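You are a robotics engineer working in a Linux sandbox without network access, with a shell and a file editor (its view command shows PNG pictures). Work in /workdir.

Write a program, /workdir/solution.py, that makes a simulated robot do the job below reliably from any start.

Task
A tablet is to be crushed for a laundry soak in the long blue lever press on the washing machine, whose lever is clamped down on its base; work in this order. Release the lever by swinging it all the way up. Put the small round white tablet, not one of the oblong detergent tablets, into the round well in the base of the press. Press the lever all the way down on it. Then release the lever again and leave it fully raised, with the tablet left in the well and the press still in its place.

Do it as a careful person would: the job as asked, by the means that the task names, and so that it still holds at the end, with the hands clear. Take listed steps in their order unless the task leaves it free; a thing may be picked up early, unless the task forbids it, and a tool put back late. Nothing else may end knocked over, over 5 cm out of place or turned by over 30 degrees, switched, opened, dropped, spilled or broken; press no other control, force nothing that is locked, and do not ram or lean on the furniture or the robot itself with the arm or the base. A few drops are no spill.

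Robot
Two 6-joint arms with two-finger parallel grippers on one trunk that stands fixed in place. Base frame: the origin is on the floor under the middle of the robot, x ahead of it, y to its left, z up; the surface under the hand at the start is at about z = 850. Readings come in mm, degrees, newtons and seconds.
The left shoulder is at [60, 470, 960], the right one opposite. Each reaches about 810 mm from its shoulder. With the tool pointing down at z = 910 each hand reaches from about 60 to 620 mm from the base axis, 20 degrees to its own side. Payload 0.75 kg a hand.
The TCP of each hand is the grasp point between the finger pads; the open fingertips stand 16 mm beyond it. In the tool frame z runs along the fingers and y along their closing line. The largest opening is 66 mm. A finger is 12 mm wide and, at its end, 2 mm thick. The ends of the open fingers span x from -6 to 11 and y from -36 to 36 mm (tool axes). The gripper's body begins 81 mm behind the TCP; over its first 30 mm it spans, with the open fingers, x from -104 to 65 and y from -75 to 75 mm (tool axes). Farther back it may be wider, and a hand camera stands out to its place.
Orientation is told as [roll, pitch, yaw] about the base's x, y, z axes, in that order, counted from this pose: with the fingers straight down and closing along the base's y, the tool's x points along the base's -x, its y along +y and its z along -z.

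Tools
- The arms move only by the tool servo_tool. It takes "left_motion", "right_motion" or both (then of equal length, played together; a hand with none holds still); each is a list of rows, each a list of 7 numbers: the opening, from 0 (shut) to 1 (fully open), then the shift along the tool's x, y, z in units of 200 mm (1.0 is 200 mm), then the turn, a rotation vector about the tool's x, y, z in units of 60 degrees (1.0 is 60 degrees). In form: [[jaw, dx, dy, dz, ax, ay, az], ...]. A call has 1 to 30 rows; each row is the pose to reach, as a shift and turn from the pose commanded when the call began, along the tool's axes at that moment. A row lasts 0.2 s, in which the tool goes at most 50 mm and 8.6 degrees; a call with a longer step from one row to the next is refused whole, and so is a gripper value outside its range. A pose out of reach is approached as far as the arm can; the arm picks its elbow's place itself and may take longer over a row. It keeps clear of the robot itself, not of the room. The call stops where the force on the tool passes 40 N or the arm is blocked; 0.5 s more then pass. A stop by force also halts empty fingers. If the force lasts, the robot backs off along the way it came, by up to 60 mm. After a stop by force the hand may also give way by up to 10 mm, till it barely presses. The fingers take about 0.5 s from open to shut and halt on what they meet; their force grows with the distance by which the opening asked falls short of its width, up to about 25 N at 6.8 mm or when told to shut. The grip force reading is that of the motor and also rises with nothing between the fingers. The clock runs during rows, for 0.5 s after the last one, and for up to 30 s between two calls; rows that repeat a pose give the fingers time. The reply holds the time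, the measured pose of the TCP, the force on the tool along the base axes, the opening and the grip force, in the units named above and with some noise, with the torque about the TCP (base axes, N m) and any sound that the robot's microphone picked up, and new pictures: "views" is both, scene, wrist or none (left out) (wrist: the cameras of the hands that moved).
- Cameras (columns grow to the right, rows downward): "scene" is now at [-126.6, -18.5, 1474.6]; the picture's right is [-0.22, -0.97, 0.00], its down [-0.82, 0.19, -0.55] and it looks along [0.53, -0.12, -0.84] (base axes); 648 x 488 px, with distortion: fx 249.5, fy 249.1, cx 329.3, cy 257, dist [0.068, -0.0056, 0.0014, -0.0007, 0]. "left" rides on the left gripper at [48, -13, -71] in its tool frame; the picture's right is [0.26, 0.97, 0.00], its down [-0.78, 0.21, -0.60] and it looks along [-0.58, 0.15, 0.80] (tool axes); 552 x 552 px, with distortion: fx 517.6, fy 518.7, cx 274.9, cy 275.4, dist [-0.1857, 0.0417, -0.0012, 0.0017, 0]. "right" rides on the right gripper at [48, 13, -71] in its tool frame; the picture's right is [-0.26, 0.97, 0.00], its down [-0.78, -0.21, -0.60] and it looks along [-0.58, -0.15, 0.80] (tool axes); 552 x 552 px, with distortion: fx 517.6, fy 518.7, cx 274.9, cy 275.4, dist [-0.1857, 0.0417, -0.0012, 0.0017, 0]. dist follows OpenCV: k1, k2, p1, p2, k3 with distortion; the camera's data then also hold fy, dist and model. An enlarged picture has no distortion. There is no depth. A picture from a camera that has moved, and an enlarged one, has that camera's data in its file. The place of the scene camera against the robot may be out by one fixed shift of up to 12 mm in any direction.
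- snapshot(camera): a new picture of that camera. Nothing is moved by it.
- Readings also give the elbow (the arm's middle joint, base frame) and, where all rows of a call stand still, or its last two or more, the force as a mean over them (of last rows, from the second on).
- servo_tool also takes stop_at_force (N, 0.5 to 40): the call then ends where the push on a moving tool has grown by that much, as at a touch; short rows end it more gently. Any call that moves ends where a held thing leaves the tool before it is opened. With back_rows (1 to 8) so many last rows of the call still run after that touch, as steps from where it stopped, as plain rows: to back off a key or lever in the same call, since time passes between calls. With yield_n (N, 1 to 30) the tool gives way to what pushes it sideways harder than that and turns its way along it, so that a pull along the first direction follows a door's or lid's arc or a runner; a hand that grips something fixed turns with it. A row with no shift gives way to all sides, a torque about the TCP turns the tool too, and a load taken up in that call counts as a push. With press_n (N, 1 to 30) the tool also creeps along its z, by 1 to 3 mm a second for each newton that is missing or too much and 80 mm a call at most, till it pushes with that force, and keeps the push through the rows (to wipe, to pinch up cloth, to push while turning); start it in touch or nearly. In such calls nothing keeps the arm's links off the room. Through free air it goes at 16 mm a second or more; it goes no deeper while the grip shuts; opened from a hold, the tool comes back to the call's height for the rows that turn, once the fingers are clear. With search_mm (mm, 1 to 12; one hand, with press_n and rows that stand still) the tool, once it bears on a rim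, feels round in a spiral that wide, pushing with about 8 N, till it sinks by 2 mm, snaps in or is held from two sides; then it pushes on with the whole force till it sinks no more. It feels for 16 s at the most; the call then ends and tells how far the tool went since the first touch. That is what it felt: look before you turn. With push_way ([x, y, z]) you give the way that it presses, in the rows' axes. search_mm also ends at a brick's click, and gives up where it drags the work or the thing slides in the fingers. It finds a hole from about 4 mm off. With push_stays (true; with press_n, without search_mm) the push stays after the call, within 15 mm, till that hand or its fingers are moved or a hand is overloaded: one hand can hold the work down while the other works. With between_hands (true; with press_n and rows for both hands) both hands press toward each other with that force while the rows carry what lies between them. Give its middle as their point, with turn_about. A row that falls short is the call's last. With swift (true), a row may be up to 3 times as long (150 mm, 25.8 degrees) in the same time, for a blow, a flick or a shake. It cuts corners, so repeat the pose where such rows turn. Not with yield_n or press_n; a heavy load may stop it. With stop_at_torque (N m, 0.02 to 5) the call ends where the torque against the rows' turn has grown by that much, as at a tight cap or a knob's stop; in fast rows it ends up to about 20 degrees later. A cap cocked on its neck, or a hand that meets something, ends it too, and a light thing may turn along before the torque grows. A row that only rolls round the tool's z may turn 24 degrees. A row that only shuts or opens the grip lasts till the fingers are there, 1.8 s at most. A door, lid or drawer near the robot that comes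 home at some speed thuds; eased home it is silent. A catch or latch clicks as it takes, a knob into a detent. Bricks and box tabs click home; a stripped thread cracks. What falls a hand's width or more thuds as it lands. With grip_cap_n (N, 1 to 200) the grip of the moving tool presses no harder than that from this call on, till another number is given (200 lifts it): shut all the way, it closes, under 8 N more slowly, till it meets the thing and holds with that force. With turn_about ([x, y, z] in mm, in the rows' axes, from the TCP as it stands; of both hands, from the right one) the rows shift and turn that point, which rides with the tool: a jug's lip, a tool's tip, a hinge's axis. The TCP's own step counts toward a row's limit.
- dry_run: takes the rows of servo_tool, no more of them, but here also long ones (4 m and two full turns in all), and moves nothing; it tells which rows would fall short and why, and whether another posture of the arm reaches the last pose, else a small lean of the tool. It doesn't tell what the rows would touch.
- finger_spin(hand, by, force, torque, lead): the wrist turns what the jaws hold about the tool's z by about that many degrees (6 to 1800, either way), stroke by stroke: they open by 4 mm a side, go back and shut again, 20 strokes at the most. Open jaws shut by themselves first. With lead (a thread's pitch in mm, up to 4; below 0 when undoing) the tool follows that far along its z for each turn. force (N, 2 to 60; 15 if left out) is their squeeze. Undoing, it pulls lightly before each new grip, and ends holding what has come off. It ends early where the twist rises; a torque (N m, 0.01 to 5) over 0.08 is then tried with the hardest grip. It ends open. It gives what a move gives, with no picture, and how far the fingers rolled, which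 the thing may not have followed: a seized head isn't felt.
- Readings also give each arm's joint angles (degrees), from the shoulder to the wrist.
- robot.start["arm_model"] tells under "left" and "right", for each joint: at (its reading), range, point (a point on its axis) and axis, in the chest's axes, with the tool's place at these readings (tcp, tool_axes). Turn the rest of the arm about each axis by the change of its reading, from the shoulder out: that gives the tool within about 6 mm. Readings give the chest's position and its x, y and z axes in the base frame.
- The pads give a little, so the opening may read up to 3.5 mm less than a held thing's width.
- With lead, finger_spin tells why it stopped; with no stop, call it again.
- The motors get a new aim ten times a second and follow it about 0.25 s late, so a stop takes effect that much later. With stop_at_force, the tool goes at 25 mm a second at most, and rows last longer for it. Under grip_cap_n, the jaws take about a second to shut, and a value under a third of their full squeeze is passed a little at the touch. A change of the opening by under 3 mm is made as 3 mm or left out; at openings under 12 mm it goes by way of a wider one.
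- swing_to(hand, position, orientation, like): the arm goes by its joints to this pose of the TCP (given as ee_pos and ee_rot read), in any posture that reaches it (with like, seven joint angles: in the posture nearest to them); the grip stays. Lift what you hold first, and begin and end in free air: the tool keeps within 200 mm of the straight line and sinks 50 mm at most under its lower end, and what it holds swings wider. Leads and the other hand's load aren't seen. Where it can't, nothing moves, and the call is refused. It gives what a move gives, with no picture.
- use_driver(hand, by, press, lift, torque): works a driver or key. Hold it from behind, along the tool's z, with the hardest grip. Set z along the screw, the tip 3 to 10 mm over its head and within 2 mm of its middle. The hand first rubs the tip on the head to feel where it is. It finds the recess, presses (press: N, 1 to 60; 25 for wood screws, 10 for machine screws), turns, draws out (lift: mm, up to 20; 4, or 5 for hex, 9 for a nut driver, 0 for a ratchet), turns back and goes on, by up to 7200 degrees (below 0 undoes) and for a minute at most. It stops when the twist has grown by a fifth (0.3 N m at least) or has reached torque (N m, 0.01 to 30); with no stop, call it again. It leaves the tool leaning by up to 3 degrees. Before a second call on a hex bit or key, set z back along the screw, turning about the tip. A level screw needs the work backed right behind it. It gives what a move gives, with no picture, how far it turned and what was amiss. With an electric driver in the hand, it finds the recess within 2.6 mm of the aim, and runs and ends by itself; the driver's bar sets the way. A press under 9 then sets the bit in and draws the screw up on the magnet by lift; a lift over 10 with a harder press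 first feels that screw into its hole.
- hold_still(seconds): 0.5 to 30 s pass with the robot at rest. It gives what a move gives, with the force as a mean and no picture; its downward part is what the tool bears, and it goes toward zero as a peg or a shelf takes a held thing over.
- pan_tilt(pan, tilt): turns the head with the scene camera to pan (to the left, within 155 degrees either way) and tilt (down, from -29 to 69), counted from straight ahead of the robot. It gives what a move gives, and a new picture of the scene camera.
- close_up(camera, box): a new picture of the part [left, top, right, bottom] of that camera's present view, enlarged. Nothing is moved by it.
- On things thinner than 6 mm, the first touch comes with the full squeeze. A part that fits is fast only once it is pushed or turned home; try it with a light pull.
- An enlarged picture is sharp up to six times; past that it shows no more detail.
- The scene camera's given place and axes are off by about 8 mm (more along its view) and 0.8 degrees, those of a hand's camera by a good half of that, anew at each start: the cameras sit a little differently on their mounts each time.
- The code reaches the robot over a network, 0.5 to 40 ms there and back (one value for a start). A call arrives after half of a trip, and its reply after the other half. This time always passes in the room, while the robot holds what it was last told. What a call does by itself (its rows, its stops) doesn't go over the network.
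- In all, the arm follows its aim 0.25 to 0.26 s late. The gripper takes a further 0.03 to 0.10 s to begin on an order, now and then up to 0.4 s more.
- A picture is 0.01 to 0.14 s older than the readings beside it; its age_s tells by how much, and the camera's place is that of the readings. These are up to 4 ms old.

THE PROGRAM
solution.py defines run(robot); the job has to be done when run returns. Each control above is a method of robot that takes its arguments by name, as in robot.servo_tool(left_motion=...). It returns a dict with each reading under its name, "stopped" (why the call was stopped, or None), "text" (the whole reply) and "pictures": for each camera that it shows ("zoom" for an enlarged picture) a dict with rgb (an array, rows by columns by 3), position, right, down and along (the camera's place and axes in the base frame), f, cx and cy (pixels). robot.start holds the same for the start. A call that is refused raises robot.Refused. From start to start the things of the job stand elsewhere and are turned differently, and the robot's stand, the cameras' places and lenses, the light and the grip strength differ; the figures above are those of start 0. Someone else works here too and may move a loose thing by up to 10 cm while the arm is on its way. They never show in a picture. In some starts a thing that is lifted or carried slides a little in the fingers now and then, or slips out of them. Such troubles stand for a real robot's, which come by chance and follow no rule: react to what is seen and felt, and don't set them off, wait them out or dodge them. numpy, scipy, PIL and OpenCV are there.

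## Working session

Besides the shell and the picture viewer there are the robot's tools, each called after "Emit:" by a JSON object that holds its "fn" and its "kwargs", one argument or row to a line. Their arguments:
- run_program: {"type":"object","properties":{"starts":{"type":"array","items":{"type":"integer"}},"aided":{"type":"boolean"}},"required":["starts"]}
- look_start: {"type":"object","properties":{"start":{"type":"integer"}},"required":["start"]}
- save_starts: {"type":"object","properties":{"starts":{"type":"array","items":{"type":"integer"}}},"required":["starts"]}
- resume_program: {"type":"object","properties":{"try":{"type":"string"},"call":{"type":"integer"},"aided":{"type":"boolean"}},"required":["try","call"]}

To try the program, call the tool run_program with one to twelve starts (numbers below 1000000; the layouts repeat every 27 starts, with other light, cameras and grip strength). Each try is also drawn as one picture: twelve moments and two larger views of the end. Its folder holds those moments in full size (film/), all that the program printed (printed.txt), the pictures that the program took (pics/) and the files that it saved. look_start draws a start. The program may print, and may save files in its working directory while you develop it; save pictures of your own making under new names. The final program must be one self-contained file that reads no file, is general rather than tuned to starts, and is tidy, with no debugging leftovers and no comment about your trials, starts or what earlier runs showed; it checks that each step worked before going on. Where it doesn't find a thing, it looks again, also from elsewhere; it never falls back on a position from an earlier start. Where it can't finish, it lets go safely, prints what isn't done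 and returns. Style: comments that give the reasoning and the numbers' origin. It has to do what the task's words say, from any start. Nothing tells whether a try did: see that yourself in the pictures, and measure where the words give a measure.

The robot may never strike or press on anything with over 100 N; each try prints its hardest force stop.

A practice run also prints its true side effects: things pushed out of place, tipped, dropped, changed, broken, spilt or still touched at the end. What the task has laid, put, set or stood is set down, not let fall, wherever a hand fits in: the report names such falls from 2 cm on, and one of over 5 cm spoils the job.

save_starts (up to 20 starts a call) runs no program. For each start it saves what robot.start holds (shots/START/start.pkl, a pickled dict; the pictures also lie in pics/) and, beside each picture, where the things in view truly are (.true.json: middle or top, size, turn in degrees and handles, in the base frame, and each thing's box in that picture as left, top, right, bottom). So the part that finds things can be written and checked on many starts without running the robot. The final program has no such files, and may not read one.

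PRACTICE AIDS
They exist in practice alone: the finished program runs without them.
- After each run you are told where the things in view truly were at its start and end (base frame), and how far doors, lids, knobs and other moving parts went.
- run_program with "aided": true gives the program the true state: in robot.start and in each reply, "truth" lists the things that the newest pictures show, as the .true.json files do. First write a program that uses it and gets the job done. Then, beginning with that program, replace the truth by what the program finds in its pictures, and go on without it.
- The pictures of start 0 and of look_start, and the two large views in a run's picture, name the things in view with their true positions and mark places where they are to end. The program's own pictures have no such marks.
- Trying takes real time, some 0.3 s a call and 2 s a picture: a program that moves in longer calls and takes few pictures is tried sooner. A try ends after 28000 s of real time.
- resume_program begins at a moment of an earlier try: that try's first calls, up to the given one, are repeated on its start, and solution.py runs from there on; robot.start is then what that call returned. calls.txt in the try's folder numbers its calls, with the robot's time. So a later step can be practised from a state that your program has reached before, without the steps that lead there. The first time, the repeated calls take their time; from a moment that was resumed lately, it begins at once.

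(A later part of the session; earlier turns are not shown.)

```bash
cd /workdir/dev; ls; cat p1_geo.py p2_arm.py
```

```text
V.pkl
V3.pkl
an10.py
an11.py
an12.py
an13.py
an14.py
an15.py
an16.py
an17.py
an3.py
an4.py
an5.py
an6.py
an7.py
an8.py
an9.py
base.py
cal1.py
cal2.py
cal3.py
coll.py
dbg.py
e1.py
e10.py
e11.py
e12.py
e13.py
e13f.py
e14.py
e15.py
e16.py
e17.py
e18.py
e19.py
e2.py
e3.py
e4.py
e5.py
e6.py
e7.py
e8.py
e9.py
fing.py
fing2.py
kin.py
mk.sh
off.py
p1_geo.py
p2_arm.py
p3_press.py
p4_lever.py
p4_old.py
reach.py
setup12.py
t_rough.py
t_rough2.py
vis0.py
import cv2
import numpy as np
from scipy.ndimage import gaussian_filter, map_coordinates
from scipy.optimize import least_squares

# ------------------------------------------------------------------ geometry
# Millimetres and degrees throughout. A pose is (position, rotation matrix).

UP = np.array([0.0, 0.0, 1.0])
TOOL_DOWN = np.diag([-1.0, 1.0, -1.0])      # the tool's axes at roll = pitch = yaw = 0
TOP_Z = 850.0                               # top of the washing machine


class Trouble(Exception):
    """A step that can't be finished; the text says what isn't done."""


def turn(x=0.0, y=0.0, z=0.0):
    """Rotation matrix of a rotation vector."""
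    return cv2.Rodrigues(np.radians([x, y, z]))[0]


def rotvec(rot):
    return np.degrees(cv2.Rodrigues(np.ascontiguousarray(rot))[0].ravel())


def unit(v):
    return v / np.maximum(np.linalg.norm(v, axis=-1, keepdims=True), 1e-9)


def from_rpy(rpy):
    return turn(z=rpy[2]) @ turn(y=rpy[1]) @ turn(x=rpy[0]) @ TOOL_DOWN


def to_rpy(rot):
    m = rot @ TOOL_DOWN
    return np.degrees([np.arctan2(m[2, 1], m[2, 2]), -np.arcsin(m[2, 0]), np.arctan2(m[1, 0], m[0, 0])])


def leaning(tilt, heading):
    """Tool axes with the fingers `tilt` off straight down, pointing toward `heading`.

    The jaws close level and the camera is on the upper side, from where it
    looks down past the fingertips at the work.
    """
    return turn(z=heading) @ turn(y=-tilt) @ TOOL_DOWN @ turn(z=180)


class Camera:
    """A picture with its lens and a pose (columns of `axes`: right, down, along)."""

    def __init__(self, picture, position=None, axes=None):
        self.picture = picture
        self.position = np.array(picture["position"], float) if position is None else position
        self.axes = np.column_stack([picture[k] for k in ("right", "down", "along")]) if axes is None else axes
        self.focal = np.array([picture["f"], picture.get("fy", picture["f"])], float)
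        self.centre = np.array([picture["cx"], picture["cy"]], float)
        self.dist = np.array(picture.get("dist", np.zeros(5)), float)

    def nudged(self, error, about=None):
        """The camera shifted by error[:3] and turned by error[3:] about a point (its own place)."""
        about = self.position if about is None else about
        rot = turn(*error[3:])
        return Camera(self.picture, about + rot @ (self.position - about) + error[:3], rot @ self.axes)

    def within(self, origin, rot):
        """The same camera, told in the frame that has this pose."""
        return Camera(self.picture, (self.position - origin) @ rot, rot.T @ self.axes)

    def project(self, points):
        local = (np.atleast_2d(points) - self.position) @ self.axes
        x, y = (local[:, :2] / np.maximum(local[:, 2:], 1.0)).T
        k1, k2, p1, p2, k3 = self.dist
        r2 = x * x + y * y
        k = 1 + r2 * (k1 + r2 * (k2 + r2 * k3))
        bent = np.column_stack([x * k + 2 * p1 * x * y + p2 * (r2 + 2 * x * x),
                                y * k + p1 * (r2 + 2 * y * y) + 2 * p2 * x * y])
        return bent * self.focal + self.centre

    def on_level(self, pixels, z):
        """The points at height z that these pixels show."""
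        bent = (np.atleast_2d(pixels).astype(float) - self.centre) / self.focal
        flat = cv2.undistortPoints(bent[:, None], np.eye(3), self.dist)[:, 0]
        rays = np.column_stack([flat, np.ones(len(flat))]) @ self.axes.T
        return self.position + rays * ((z - self.position[2]) / np.minimum(rays[:, 2:], -1e-3))


def sample(image, pixels, outside=np.nan):
    return map_coordinates(image, [pixels[..., 1], pixels[..., 0]], order=1, cval=outside)


def find_steps(image, pixels, normals, reach, least, allowed):
    """Seek along each normal, within `reach` pixels, the steepest rise of `image`.

    allowed(before, after) gets the pixels 4 px either side of each candidate.
    Returns which normals met a rise of `least` per pixel, and where.
    """
    offsets = np.arange(-reach - 1, reach + 1.5)
    line = pixels[:, None] + normals[:, None] * offsets[:, None]
    slope = np.nan_to_num(np.gradient(sample(image, line), axis=1))
    side = 4 * normals[:, None]
    score = np.where(allowed(line - side, line + side), slope, 0)
    best = score[:, 1:-1].argmax(axis=1) + 1
    rows = np.arange(len(best))
    a, b, c = slope[rows, best - 1], slope[rows, best], slope[rows, best + 1]
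    found = (score[rows, best] > least) & (b >= a) & (b >= c)
    peak = offsets[best] + 0.5 * (a - c) / np.minimum(a - 2 * b + c, -1e-6)
    return found, pixels + normals * peak[:, None]


# ------------------------------------------------------------------ the arms

FULL_OPEN = 66.0
# Each joint is a spring with friction. Unloaded, its command lies SAG beyond
# its reading, and DRAG farther in the direction in which it last moved
# (measured with slow staircase moves).
SAG = np.array([0.0, -1.5, -0.05, 0.0, 0.0, 0.0])
DRAG = np.array([0.2, 1.2, 0.45, 0.2, 0.3, 0.2])
STIFFNESS = np.array([2.5, 3.4, 4.7, 0.9, 2.0, 2.0])        # N m a degree: force readings against lags
# Outline of a fingertip as the hand camera sees it: tool x, distance outward
# from the gripping face, tool z (fitted to pictures of the open hand).
FINGER_OUTLINE = np.array([[11.9, 6.7, -2.0], [7.9, 0.0, 16.0], [-2.5, 0.0, 16.0], [-6.7, 0.0, -9.0]])
HEEL = np.array([-2.5, 0.0, 16.0])          # its corner away from the camera: lowest when the hand leans
# High up and off to its own side, an arm hides nothing from the scene camera.
PARK = np.array([25.0, -10.0, 85.0, 0.0, 75.0, 40.0])


def play(moves, **options):
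    """Play joint commands as rows: equally many for each arm in `moves`. False if the robot stopped the call."""
    arms = list(moves)
    path = [np.array([arm.command for arm in arms])]
    for step in np.stack([moves[arm] for arm in arms], axis=1):
        last, size = path[-1], 0
        for arm, before, after in zip(arms, last, step):
            (p0, r0), (p1, r1) = arm.forward(before), arm.forward(after)
            size = max(size, np.linalg.norm(p1 - p0) / 45, np.linalg.norm(rotvec(r1 @ r0.T)) / 7.5)
        path += list(np.linspace(last, step, int(size) + 2)[1:])        # within a row's 50 mm and 8.6 degrees
    for first in range(1, len(path), 30):
        chunk, motions = np.array(path[first:first + 30]), {}
        for arm, commands in zip(arms, chunk.transpose(1, 0, 2)):
            p0, r0 = arm.forward(arm.command)
            rows = [[arm.opening / FULL_OPEN, *((p - p0) @ r0 / 200), *(rotvec(r0.T @ r) / 60)]
                    for p, r in map(arm.forward, commands)]
            motions[arm.side + "_motion"] = np.array(rows).tolist()
            arm.command = commands[-1]
        reply = arms[0].robot.servo_tool(**motions, **options)
        for arm in arms:
            arm.read(reply)
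            if reply["stopped"]:
                arm.command = arm.q + SAG
        if reply["stopped"]:
            print(reply["stopped"])
            return False
    return True


class Arm:
    """One arm, driven in joint space so that its friction can be allowed for.

    `offset` is the estimate of true minus read joint angles; the poses given
    to and returned by this class are true ones.
    """

    JOINTS = [0, 1, 3, 4, 5, 6]             # the third of the seven readings is a dummy

    def __init__(self, robot, side):
        self.robot, self.side = robot, side
        self.sign = 1 if side == "left" else -1
        model = robot.start["arm_model"][side]
        chest = np.array(robot.start["chest axes"]).T
        origin = np.array(robot.start["chest position"])
        self.at = np.array(model["at"])[self.JOINTS]
        self.limits = np.array(model["range"])[self.JOINTS].T + [[4], [-4]]
        self.points = np.array(model["point"])[self.JOINTS] @ chest.T + origin
        self.axes = unit(np.array(model["axis"])[self.JOINTS] @ chest.T)
        self.tcp = chest @ model["tcp"] + origin
        u, _, vt = np.linalg.svd(chest @ np.array(model["tool_axes"]).T)
        self.tool = u @ vt
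        self.shoulder = self.points[1]
        self.offset = np.zeros(6)
        self.opening = FULL_OPEN
        self.read(robot.start)
        self.command = self.q + SAG
        self.mount = Camera(robot.start["pictures"][side]).within(*self.forward(self.q))

    def read(self, reply):
        """Take in a reply. The tool's pose is told more finely than the joints, so they are refined by it."""
        self.reply = reply
        rough = np.array(reply[self.side + "_joint angles"])[self.JOINTS]
        told = np.array(reply[self.side + "_ee_pos"]), from_rpy(reply[self.side + "_ee_rot"])
        self.q = self.inverse(*told, rough, bounded=False)[0]
        self.width = reply[self.side + "_gripper_width"]
        self.force = np.array(reply[self.side + "_wrist_force"], float)

    def forward(self, q, jacobian=False):
        rot, shift, axes, points = np.eye(3), np.zeros(3), [], []
        for axis, point, angle in zip(self.axes, self.points, q - self.at):
            axes.append(rot @ axis)
            points.append(rot @ point + shift)
            rot = rot @ turn(*(axis * angle))
            shift = points[-1] - rot @ point
        tcp = rot @ self.tcp + shift
        if not jacobian:
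            return tcp, rot @ self.tool
        return tcp, rot @ self.tool, np.hstack([np.radians(np.cross(axes, tcp - np.array(points))), axes]).T

    def inverse(self, position, rot, q, bounded=True):
        """Joint angles near q for a pose, and by how much they miss it (a degree counts as 2 mm)."""
        weight = np.array([1, 1, 1, 2, 2, 2.0])
        for _ in range(40):
            now, now_rot, jac = self.forward(q, jacobian=True)
            miss = np.r_[position - now, rotvec(rot @ now_rot.T)] * weight
            jac = jac * weight[:, None]
            step = np.linalg.solve(jac.T @ jac + 0.02 * np.eye(6), jac.T @ miss)
            if np.abs(step).max() < 0.005:
                break
            q = q + step * min(1, 15 / np.abs(step).max())
            if bounded:
                q = np.clip(q, *self.limits)
        return q, np.linalg.norm(miss)

    def joints_for(self, position, rot, near=None):
        """Joint readings at which the tool truly has this pose, and the miss."""
        q, miss = self.inverse(np.asarray(position, float), rot, (self.q if near is None else near) + self.offset)
        return q - self.offset, miss

    def posture_for(self, position, rot):
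        """Joint readings for a pose far from the present one; the wrist roll may lie anywhere between its stops."""
        way = position - self.shoulder
        pan = np.degrees(np.arctan2(-self.sign * way[1], way[0]))
        q, miss = min((self.joints_for(position, rot, np.array([pan, 30, 70, 0, 60, roll]))
                       for roll in (-120, -40, 40, 120)), key=lambda found: found[1] + 0.01 * abs(found[0][3]))
        if miss > 6:
            raise Trouble(f"the {self.side} hand can't reach {np.round(position)}")
        return q

    @property
    def pose(self):
        return self.forward(self.q + self.offset)

    def camera(self, picture, offset=None):
        position, rot = self.forward(self.q + (self.offset if offset is None else offset))
        return Camera(picture, position + rot @ self.mount.position, rot @ self.mount.axes)

    def snapshot(self):
        """A picture with fresh readings beside it, since the joints creep at rest."""
        self.send([self.command], views="wrist")
        return self.reply["pictures"][self.side]

    def send(self, commands, **options):
        return play({self: commands}, **options)

    def strain(self, q, force, at=(0, 0, 0)):
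        """How far the commands must lie beyond the joints for a point of the tool to push with this force."""
        _, rot, jac = self.forward(q + self.offset, jacobian=True)
        return (np.degrees(jac[:3]).T @ force + jac[3:].T @ np.cross(rot @ at, force)) / 1000 / STIFFNESS

    def follow(self, poses, **options):
        """Pass through true poses, one a row, each joint led by the lag that its direction of travel needs."""
        path = [self.q]
        for position, rot in poses:
            q, miss = self.joints_for(position, rot, path[-1])
            if miss > 6:
                raise Trouble(f"the {self.side} hand can't reach {np.round(position)}")
            path.append(q)
        return self.track(path[1:], **options)

    def travel(self, goal, **options):
        """Straight move in joint space, 3 degrees a row (7 for the wrist roll)."""
        rows = int((np.abs(goal - self.q) / [3, 3, 4, 5, 5, 7]).max()) + 1
        return self.track(np.linspace(self.q, goal, rows + 1)[1:], **options)

    def track(self, path, **options):
        q, lag, commands = self.q, self.command - self.q, []
        for ahead in path:
            # A tenth of the dead zone's travel is enough to call it a reversal.
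            lag = np.clip(lag + 10 * (ahead - q), SAG - DRAG, SAG + DRAG)
            commands.append(ahead + lag)
            q = ahead
        return self.send(commands + commands[-1:], **options)

    def go(self, position, rot=None, step=20.0, **options):
        """Straight move, `step` mm a row."""
        p0, r0 = self.pose
        swing = np.zeros(3) if rot is None else rotvec(rot @ r0.T)
        rows = int(max(np.linalg.norm(position - p0) / step, np.linalg.norm(swing) / 5)) + 1
        return self.follow([(p0 + (position - p0) * k, turn(*(swing * k)) @ r0)
                            for k in np.arange(1, rows + 1) / rows], **options)

    def settle(self, position, rot, within=1.0, tries=6):
        """Trim the pose by the readings. A joint that must reverse gets most of its dead zone at once."""
        goal = self.joints_for(position, rot)[0]
        for _ in range(tries):
            if np.linalg.norm(self.pose[0] - position) < within:
                return True
            error, lag = goal - self.q, self.command - self.q
            way = np.sign(error) * (np.abs(error) > 0.05)
            lag = np.where(way * (lag - SAG) < 0.7 * DRAG * np.abs(way), SAG + 0.7 * DRAG * way, lag)
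            lag = np.clip(lag, SAG - 1.3 * DRAG - 0.3, SAG + 1.3 * DRAG + 0.3)
            if not self.send([goal + lag] * 2):
                break
        return np.linalg.norm(self.pose[0] - position) < within

    def jaws(self, opening, rows=4, **options):
        self.opening = float(np.clip(opening, 0, FULL_OPEN))
        return self.send([self.command] * rows, **options)

    def swing(self, q):
        """Joint move through free air. Its goal is absolute, so the commanded pose is known again after it."""
        position, rot = self.forward(q)
        self.read(self.robot.swing_to(hand=self.side, position=position.tolist(), orientation=to_rpy(rot).tolist(),
                                      like=np.insert(q, 2, 0.0).tolist()))
        self.command = q

    def park(self):
        self.opening = FULL_OPEN
        self.travel(PARK)
        self.swing(PARK)

    def finger_lines(self, width):
        """Points on the outline of both fingertips, and the outline's direction at them."""
        points, ways = [], []
        for side in (-1, 1):
            corners = (FINGER_OUTLINE + [0, width / 2, 0]) * [1, side, 1]
            for a, b, count in zip(corners, corners[1:], (10, 5, 10)):
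                points += [a + (b - a) * t for t in np.linspace(0.15, 0.85, count)]
                ways += [side * (b - a)] * count
        return np.array(points), np.array(ways)

    def find_mount(self, pictures):
        """Measure where the camera sits against the fingertips, from pictures of the open hand.

        The mount is off by several millimetres, more than the tablet is
        thick. The fingers are black in every picture, so the brightest of all
        shows them against something light.
        """
        bright = gaussian_filter(np.max([p["rgb"].max(axis=2) for p in pictures], axis=0).astype(float), 1)
        points, ways = self.finger_lines(self.width)
        error, spread = np.zeros(6), np.array([3.5, 3.0, 5.0, 0.3, 0.3, 0.3])
        for reach in (50, 25, 12, 6):
            camera = self.mount.nudged(error)
            pixels = camera.project(points)
            normals = unit(camera.project(points + 0.01 * ways) - pixels) @ [[0, 1], [-1, 0]]
            found, edges = find_steps(bright, pixels, normals, reach, 6,
                                      lambda a, b: (sample(bright, a) < 105) & (sample(bright, b) > 90))

            def misfit(e):
                return np.r_[((self.mount.nudged(e).project(points) - edges) * normals).sum(axis=1)[found], e / spread]

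            error = least_squares(misfit, error, loss="soft_l1", f_scale=reach / 6).x
        fitting = (np.abs(misfit(error)[:-6]) < 2).sum()
        if fitting >= 35:
            self.mount = self.mount.nudged(error)
        return fitting >= 35

    def finger_mask(self, shape):
        """Where the fingers cover the picture, with 6 px to spare."""
        mask = np.zeros(shape, np.uint8)
        for side in (-1, 1):
            root = [[24, 0, -40], [24, 28, -40], [-14, 0, -50], [-14, 28, -50]]
            corners = (np.vstack([FINGER_OUTLINE, root]) + [0, self.width / 2, 0]) * [1, side, 1]
            between = np.vstack([corners[[1, 2]].repeat(4, axis=0) * (1 - t) + np.tile(corners[4:], (2, 1)) * t
                                 for t in (0.3, 0.5, 0.7)])
            pixels = self.mount.project(np.vstack([corners[:4], between]))
            cv2.fillConvexPoly(mask, cv2.convexHull(np.clip(pixels, -3000, 3000).astype(np.int32)), 1)
        return cv2.dilate(mask, np.ones((13, 13), np.uint8)).astype(float)
```

```bash
cd /workdir/dev; cat p3_press.py
```

```text
# ------------------------------------------------------------------ the press
# Its frame: origin on the machine's top under the middle of the base, x toward
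# the hinge, z up. The sizes come from edge fits to pictures from all sides.

HINGE = np.array([80.0, 0.0, 36.0])
WELL = np.array([30.0, 0.0, 13.0])          # middle of the well's floor
RIM_RADIUS, RIM_Z = 27.3, 19.0              # outer top edge of the steel ring
LEVER_TRAVEL = 100.0                        # from clamped down to its upper stop
LEVER = 1                                   # its place in press_parts
CUBE = np.array([[x, y, z] for x in (-1, 1) for y in (-1, 1) for z in (-1, 1)])


def press_parts(angle):
    """Base, lever and the two cheeks as rounded boxes: middle, half sizes, rounding, axes."""
    flat, swung = np.eye(3), turn(y=angle)
    return [(np.array([0, 0, 5.0]), np.array([100, 37.5, 5.0]), 3.5, flat),
            (HINGE + swung @ [-90, 0, 1.0], np.array([100.3, 15, 5.2]), 3.5, swung),
            (np.array([78, 22.4, 26.0]), np.array([17.5, 3.7, 18]), 2.0, flat),
            (np.array([78, -22.4, 26.0]), np.array([17.5, 3.7, 18]), 2.0, flat)]


def crosses(eye, points, part):
    """Whether the lines of sight through these points meet a box."""
    middle, half, _, axes = part
    start, ways = (eye - middle) @ axes, (points - eye) @ axes + 1e-9
    a, b = (-half - start) / ways, (half - start) / ways
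    return np.minimum(a, b).max(axis=1) < np.maximum(a, b).min(axis=1)


def contour_marks(eye, parts):
    """Marks, 4 mm apart, on the box edges that bound each part as seen from `eye`: part, edge's axis, place."""
    marks = []
    for index, (middle, half, rounding, axes) in enumerate(parts):
        local, core = (eye - middle) @ axes, half - rounding
        for axis in range(3):
            i, j = (axis + 1) % 3, (axis + 2) % 3
            count = max(1, int(core[axis] / 2))
            for si, sj in ((-1, -1), (-1, 1), (1, -1), (1, 1)):
                if (si * local[i] > core[i]) != (sj * local[j] > core[j]):
                    place = np.zeros((count, 3))
                    place[:, i], place[:, j], place[:, axis] = si, sj, (2 * np.arange(count) + 1) / count - 1
                    marks += [(index, axis, *p) for p in place]
    return np.array(marks)


def contour(eye, parts, marks):
    """The points where lines of sight graze the rounded edges at these marks, and the outward normals."""
    index, axis = marks[:, :2].astype(int).T
    middle, half, rounding, axes = (np.array(column)[index] for column in zip(*parts))
    core = middle + np.einsum("nij,nj->ni", axes, marks[:, 2:] * (half - rounding[:, None]))
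    normals = unit(np.cross(axes[np.arange(len(axis)), :, axis], core - eye))
    normals *= np.sign((normals * (core - middle)).sum(axis=1))[:, None]
    return core + rounding[:, None] * normals, normals


def balanced(rgb):
    """The picture with its colour cast taken out, by its light grey parts."""
    rgb = rgb.astype(float)
    high, low = rgb.max(axis=2), rgb.min(axis=2)
    grey = (high > 110) & (high < 250) & (high - low < 0.2 * high)
    if grey.sum() < 500:
        return rgb
    cast = np.median(rgb[grey], axis=0)
    return rgb * cast.mean() / cast


def blueness(rgb):
    rgb = balanced(rgb)
    return gaussian_filter(rgb[..., 2] - rgb[..., 0], 1)


def silhouette(camera, angle, shape):
    """Mask of the press, for a camera given in the frame of the press."""
    mask = np.zeros(shape, np.uint8)
    for middle, half, _, axes in press_parts(angle):
        corners = camera.project(middle + (CUBE * half) @ axes.T)
        cv2.fillConvexPoly(mask, cv2.convexHull(np.clip(corners, -3000, 3000).astype(np.int32)), 1)
    return mask


def rough_press(camera, angle):
    """The x, y and heading at which the press's silhouette best covers the strong blue of a picture, or None."""
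    strong = (blueness(camera.picture["rgb"]) > 45).astype(np.float32)
    best, best_score = None, 0.5            # the steel parts cost it up to 0.3; other blue things score under 0.4
    for heading in range(-40, 41, 8):
        origin = camera.on_level(np.array(strong.shape[::-1]) * [0.5, 0.6], TOP_Z)[0]
        for _ in range(3):                  # drawn anew at each better place, for the perspective
            model = silhouette(camera.within(origin, turn(z=heading)), angle, strong.shape).astype(np.float32)
            halo = cv2.dilate(model, np.ones((21, 21), np.uint8))
            u, v, width, height = cv2.boundingRect(halo.astype(np.uint8))
            if width == 0:
                break
            match = cv2.matchTemplate(strong, (2 * model - halo)[v:v + height, u:u + width], cv2.TM_CCORR)
            _, score, _, corner = cv2.minMaxLoc(match)
            origin = camera.on_level(camera.project(origin) + np.subtract(corner, (u, v)), TOP_Z)[0]
        else:
            score /= max(model.sum(), 3000)                 # a sliver at the picture's edge doesn't count
            if score > best_score:
                best, best_score = [*origin[:2], heading], score
    return best


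class PressEdges:
    """The edges of the press that one picture shows: its outline, and the far half of the well's rim."""

    def __init__(self, camera, angle, blue, hidden, reach):
        eye, parts = camera.position, press_parts(angle)
        marks = contour_marks(eye, parts)
        points, outward = contour(eye, parts, marks)
        free = np.ones(len(marks), bool)
        for index, part in enumerate(parts):
            free &= (marks[:, 0] == index) | ~crosses(eye, points + 1.5 * outward, part)
        around = np.radians(np.arange(0, 360, 8))
        spokes = np.column_stack([np.cos(around), np.sin(around), 0 * around])
        rim = [WELL[0], 0, RIM_Z] + RIM_RADIUS * spokes
        far = ((rim - eye) * spokes).sum(axis=1) > 0
        for part in parts[1:]:
            far &= ~crosses(eye, rim + 1.5 * spokes, part) & ~crosses(eye, rim - 1.5 * spokes, part)
        across = unit(np.cross(np.cross(UP, spokes), rim - eye))
        inward = -across * np.sign((across * spokes).sum(axis=1))[:, None]     # from blue to steel
        self.marks, self.rim = marks[free], rim[far]
        points, outward = np.vstack([points[free], rim[far]]), np.vstack([outward[free], inward[far]])
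        pixels = camera.project(points)
        self.normals = unit(camera.project(points + 0.5 * outward) - pixels)
        self.expected = (sample(hidden, pixels) == 0) & ((points - eye) @ camera.axes[:, 2] > 20)

        def blue_to_other(inside, outside):
            return ((sample(blue, inside) > 22) & (sample(blue, outside) < 28)
                    & (sample(hidden, inside) == 0) & (sample(hidden, outside) == 0))

        self.found, self.edges = find_steps(-blue, pixels, self.normals, reach, 5, blue_to_other)
        self.found &= self.expected
        self.on_lever = np.r_[self.marks[:, 0] == LEVER, np.zeros(len(self.rim), bool)]

    def misfit(self, camera, angle):
        """Pixels from each edge of the model to the one found; 0 where none was."""
        points = np.vstack([contour(camera.position, press_parts(angle), self.marks)[0], self.rim])
        return np.where(self.found, ((camera.project(points) - self.edges) * self.normals).sum(axis=1), 0)


class World:
    """A Kalman estimate of the press's place and of the errors of the robot's own readings.

    Every look at the press refines both, so a hand that has looked at it from
    close by knows its fingertips against the press to about a millimetre.
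    """

    PRESS, SCENE = slice(0, 3), slice(3, 9)                 # x, y, heading; shift and turn of the scene camera
    OFFSETS = {"left": slice(9, 15), "right": slice(15, 21)}
    # What the robot's data sheet allows the scene camera, and joint offsets
    # that give the hands its few millimetres and 2 to 6 degrees.
    SPREAD = np.array([30, 30, 10] + [10, 10, 10, 0.8, 0.8, 0.8] + [0.7, 0.7, 1.0, 2.5, 2.5, 3.0] * 2)
    # What those offsets leave unexplained in a single look.
    LOOK_SPREAD = np.array([0.5, 0.5, 0.5, 0.25, 0.25, 0.25])

    def __init__(self, robot, arms):
        self.robot, self.arms = robot, arms
        self.state = np.zeros(21)
        self.covariance = np.diag(self.SPREAD ** 2)
        self.angle = 0.0
        self.looked_from = {side: arm.q for side, arm in arms.items()}

    def frame(self, state=None):
        x, y, heading = (self.state if state is None else state)[self.PRESS]
        return np.array([x, y, TOP_Z]), turn(z=heading)

    def place(self, point):
        """A point of the press in the base frame."""
        origin, rot = self.frame()
        return origin + rot @ point

    def scene_camera(self, picture, state=None):
        return Camera(picture).nudged((self.state if state is None else state)[self.SCENE])

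    def loosen(self, shift, heading):
        """Allow for the press having moved since the last look."""
        self.covariance[self.PRESS, self.PRESS] += np.diag([shift ** 2, shift ** 2, heading ** 2])

    def update(self, picture, arm=None, angle_spread=1.0, reaches=(40, 24, 12, 6, 4)):
        """Fit the press in a hand's picture, or with no arm in a scene picture. False if it doesn't fit."""
        blue = blueness(picture["rgb"])
        hidden = arm.finger_mask(blue.shape) if arm else np.zeros(blue.shape)
        if arm:                             # the offsets change with the posture, so the newest look counts most
            own, moved = self.OFFSETS[arm.side], np.abs(arm.q - self.looked_from[arm.side]).max()
            self.covariance[own, own] += np.diag(self.SPREAD[own] * min(moved / 100, 0.5)) ** 2
            self.looked_from[arm.side] = arm.q
        prior = np.r_[self.state, np.zeros(6), self.angle]
        covariance = np.diag(np.r_[np.zeros(21), self.LOOK_SPREAD * (1 if arm else 0.1), angle_spread] ** 2)
        covariance[:21, :21] = self.covariance
        root = np.linalg.cholesky(covariance)
        about = arm.pose[0] if arm else None

        def unpack(z):
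            s = prior + root @ z
            camera = arm.camera(picture, s[self.OFFSETS[arm.side]]) if arm else self.scene_camera(picture, s)
            return camera.nudged(s[21:27], about).within(*self.frame(s)), s[27]

        z = np.zeros(len(prior))
        for reach in reaches:
            edges = PressEdges(*unpack(z), blue, hidden, reach)
            noise = reach / 5
            for _ in range(4):                              # Gauss-Newton with Cauchy weights
                misfit = edges.misfit(*unpack(z))
                jac = np.column_stack([(edges.misfit(*unpack(z + 1e-3 * e)) - misfit) / 1e-3 for e in np.eye(len(z))])
                weight = 1 / (noise ** 2 + misfit ** 2)
                information = jac.T @ (jac * weight[:, None]) + np.eye(len(z))
                z = z - np.linalg.solve(information, jac.T @ (weight * misfit) + z)
        fitting = edges.found & (np.abs(edges.misfit(*unpack(z))) < 1.5)
        self.debug = unpack(z), edges, fitting, z
        if fitting.sum() < max(30, 0.55 * edges.expected.sum()) or z @ z > 60:
            return False
        result = prior + root @ z
        self.state, self.angle = result[:21], result[27]
        self.covariance = (root @ np.linalg.solve(information, root.T))[:21, :21]
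        for side, hand in self.arms.items():
            hand.offset = self.state[self.OFFSETS[side]]
        return True

    def zoom(self, points, margin):
        """An enlarged scene picture round these points of the room."""
        height, width = self.overview["rgb"].shape[:2]
        pixels = self.scene_camera(self.overview).project(points)
        low, high = pixels.min(axis=0) - margin, pixels.max(axis=0) + margin
        box = np.clip(np.r_[low, high], 0, [width, height, width, height])
        return self.robot.close_up(camera="scene", box=[int(v) for v in box])["pictures"]["zoom"]

    def survey(self, angle_spread=2.0):
        """Find the press in the scene camera, with both hands out of the way; from other head poses if need be."""
        wide = [[x, y, TOP_Z + z] for x in (250, 680) for y in (-200, 200) for z in (0, 150)]
        for pan, tilt in ((0, 45), (0, 45), (20, 35), (-20, 55)):
            self.overview = self.robot.pan_tilt(pan=pan, tilt=tilt)["pictures"]["scene"]
            found = rough_press(self.scene_camera(self.zoom(wide, 0)), self.angle)
            if found is None:
                continue
            if np.linalg.norm(found[:2] - self.state[:2]) > 15 or abs(found[2] - self.state[2]) > 8:
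                self.state[self.PRESS] = found
                self.loosen(20, 6)
            self.loosen(8, 3)
            parts = press_parts(self.angle)
            corners = [self.place(middle + axes @ (corner * half)) for middle, half, _, axes in parts for corner in CUBE]
            if self.update(self.zoom(corners, 14), angle_spread=angle_spread):
                return
            angle_spread = 15.0
        raise Trouble("the press isn't to be seen")
```

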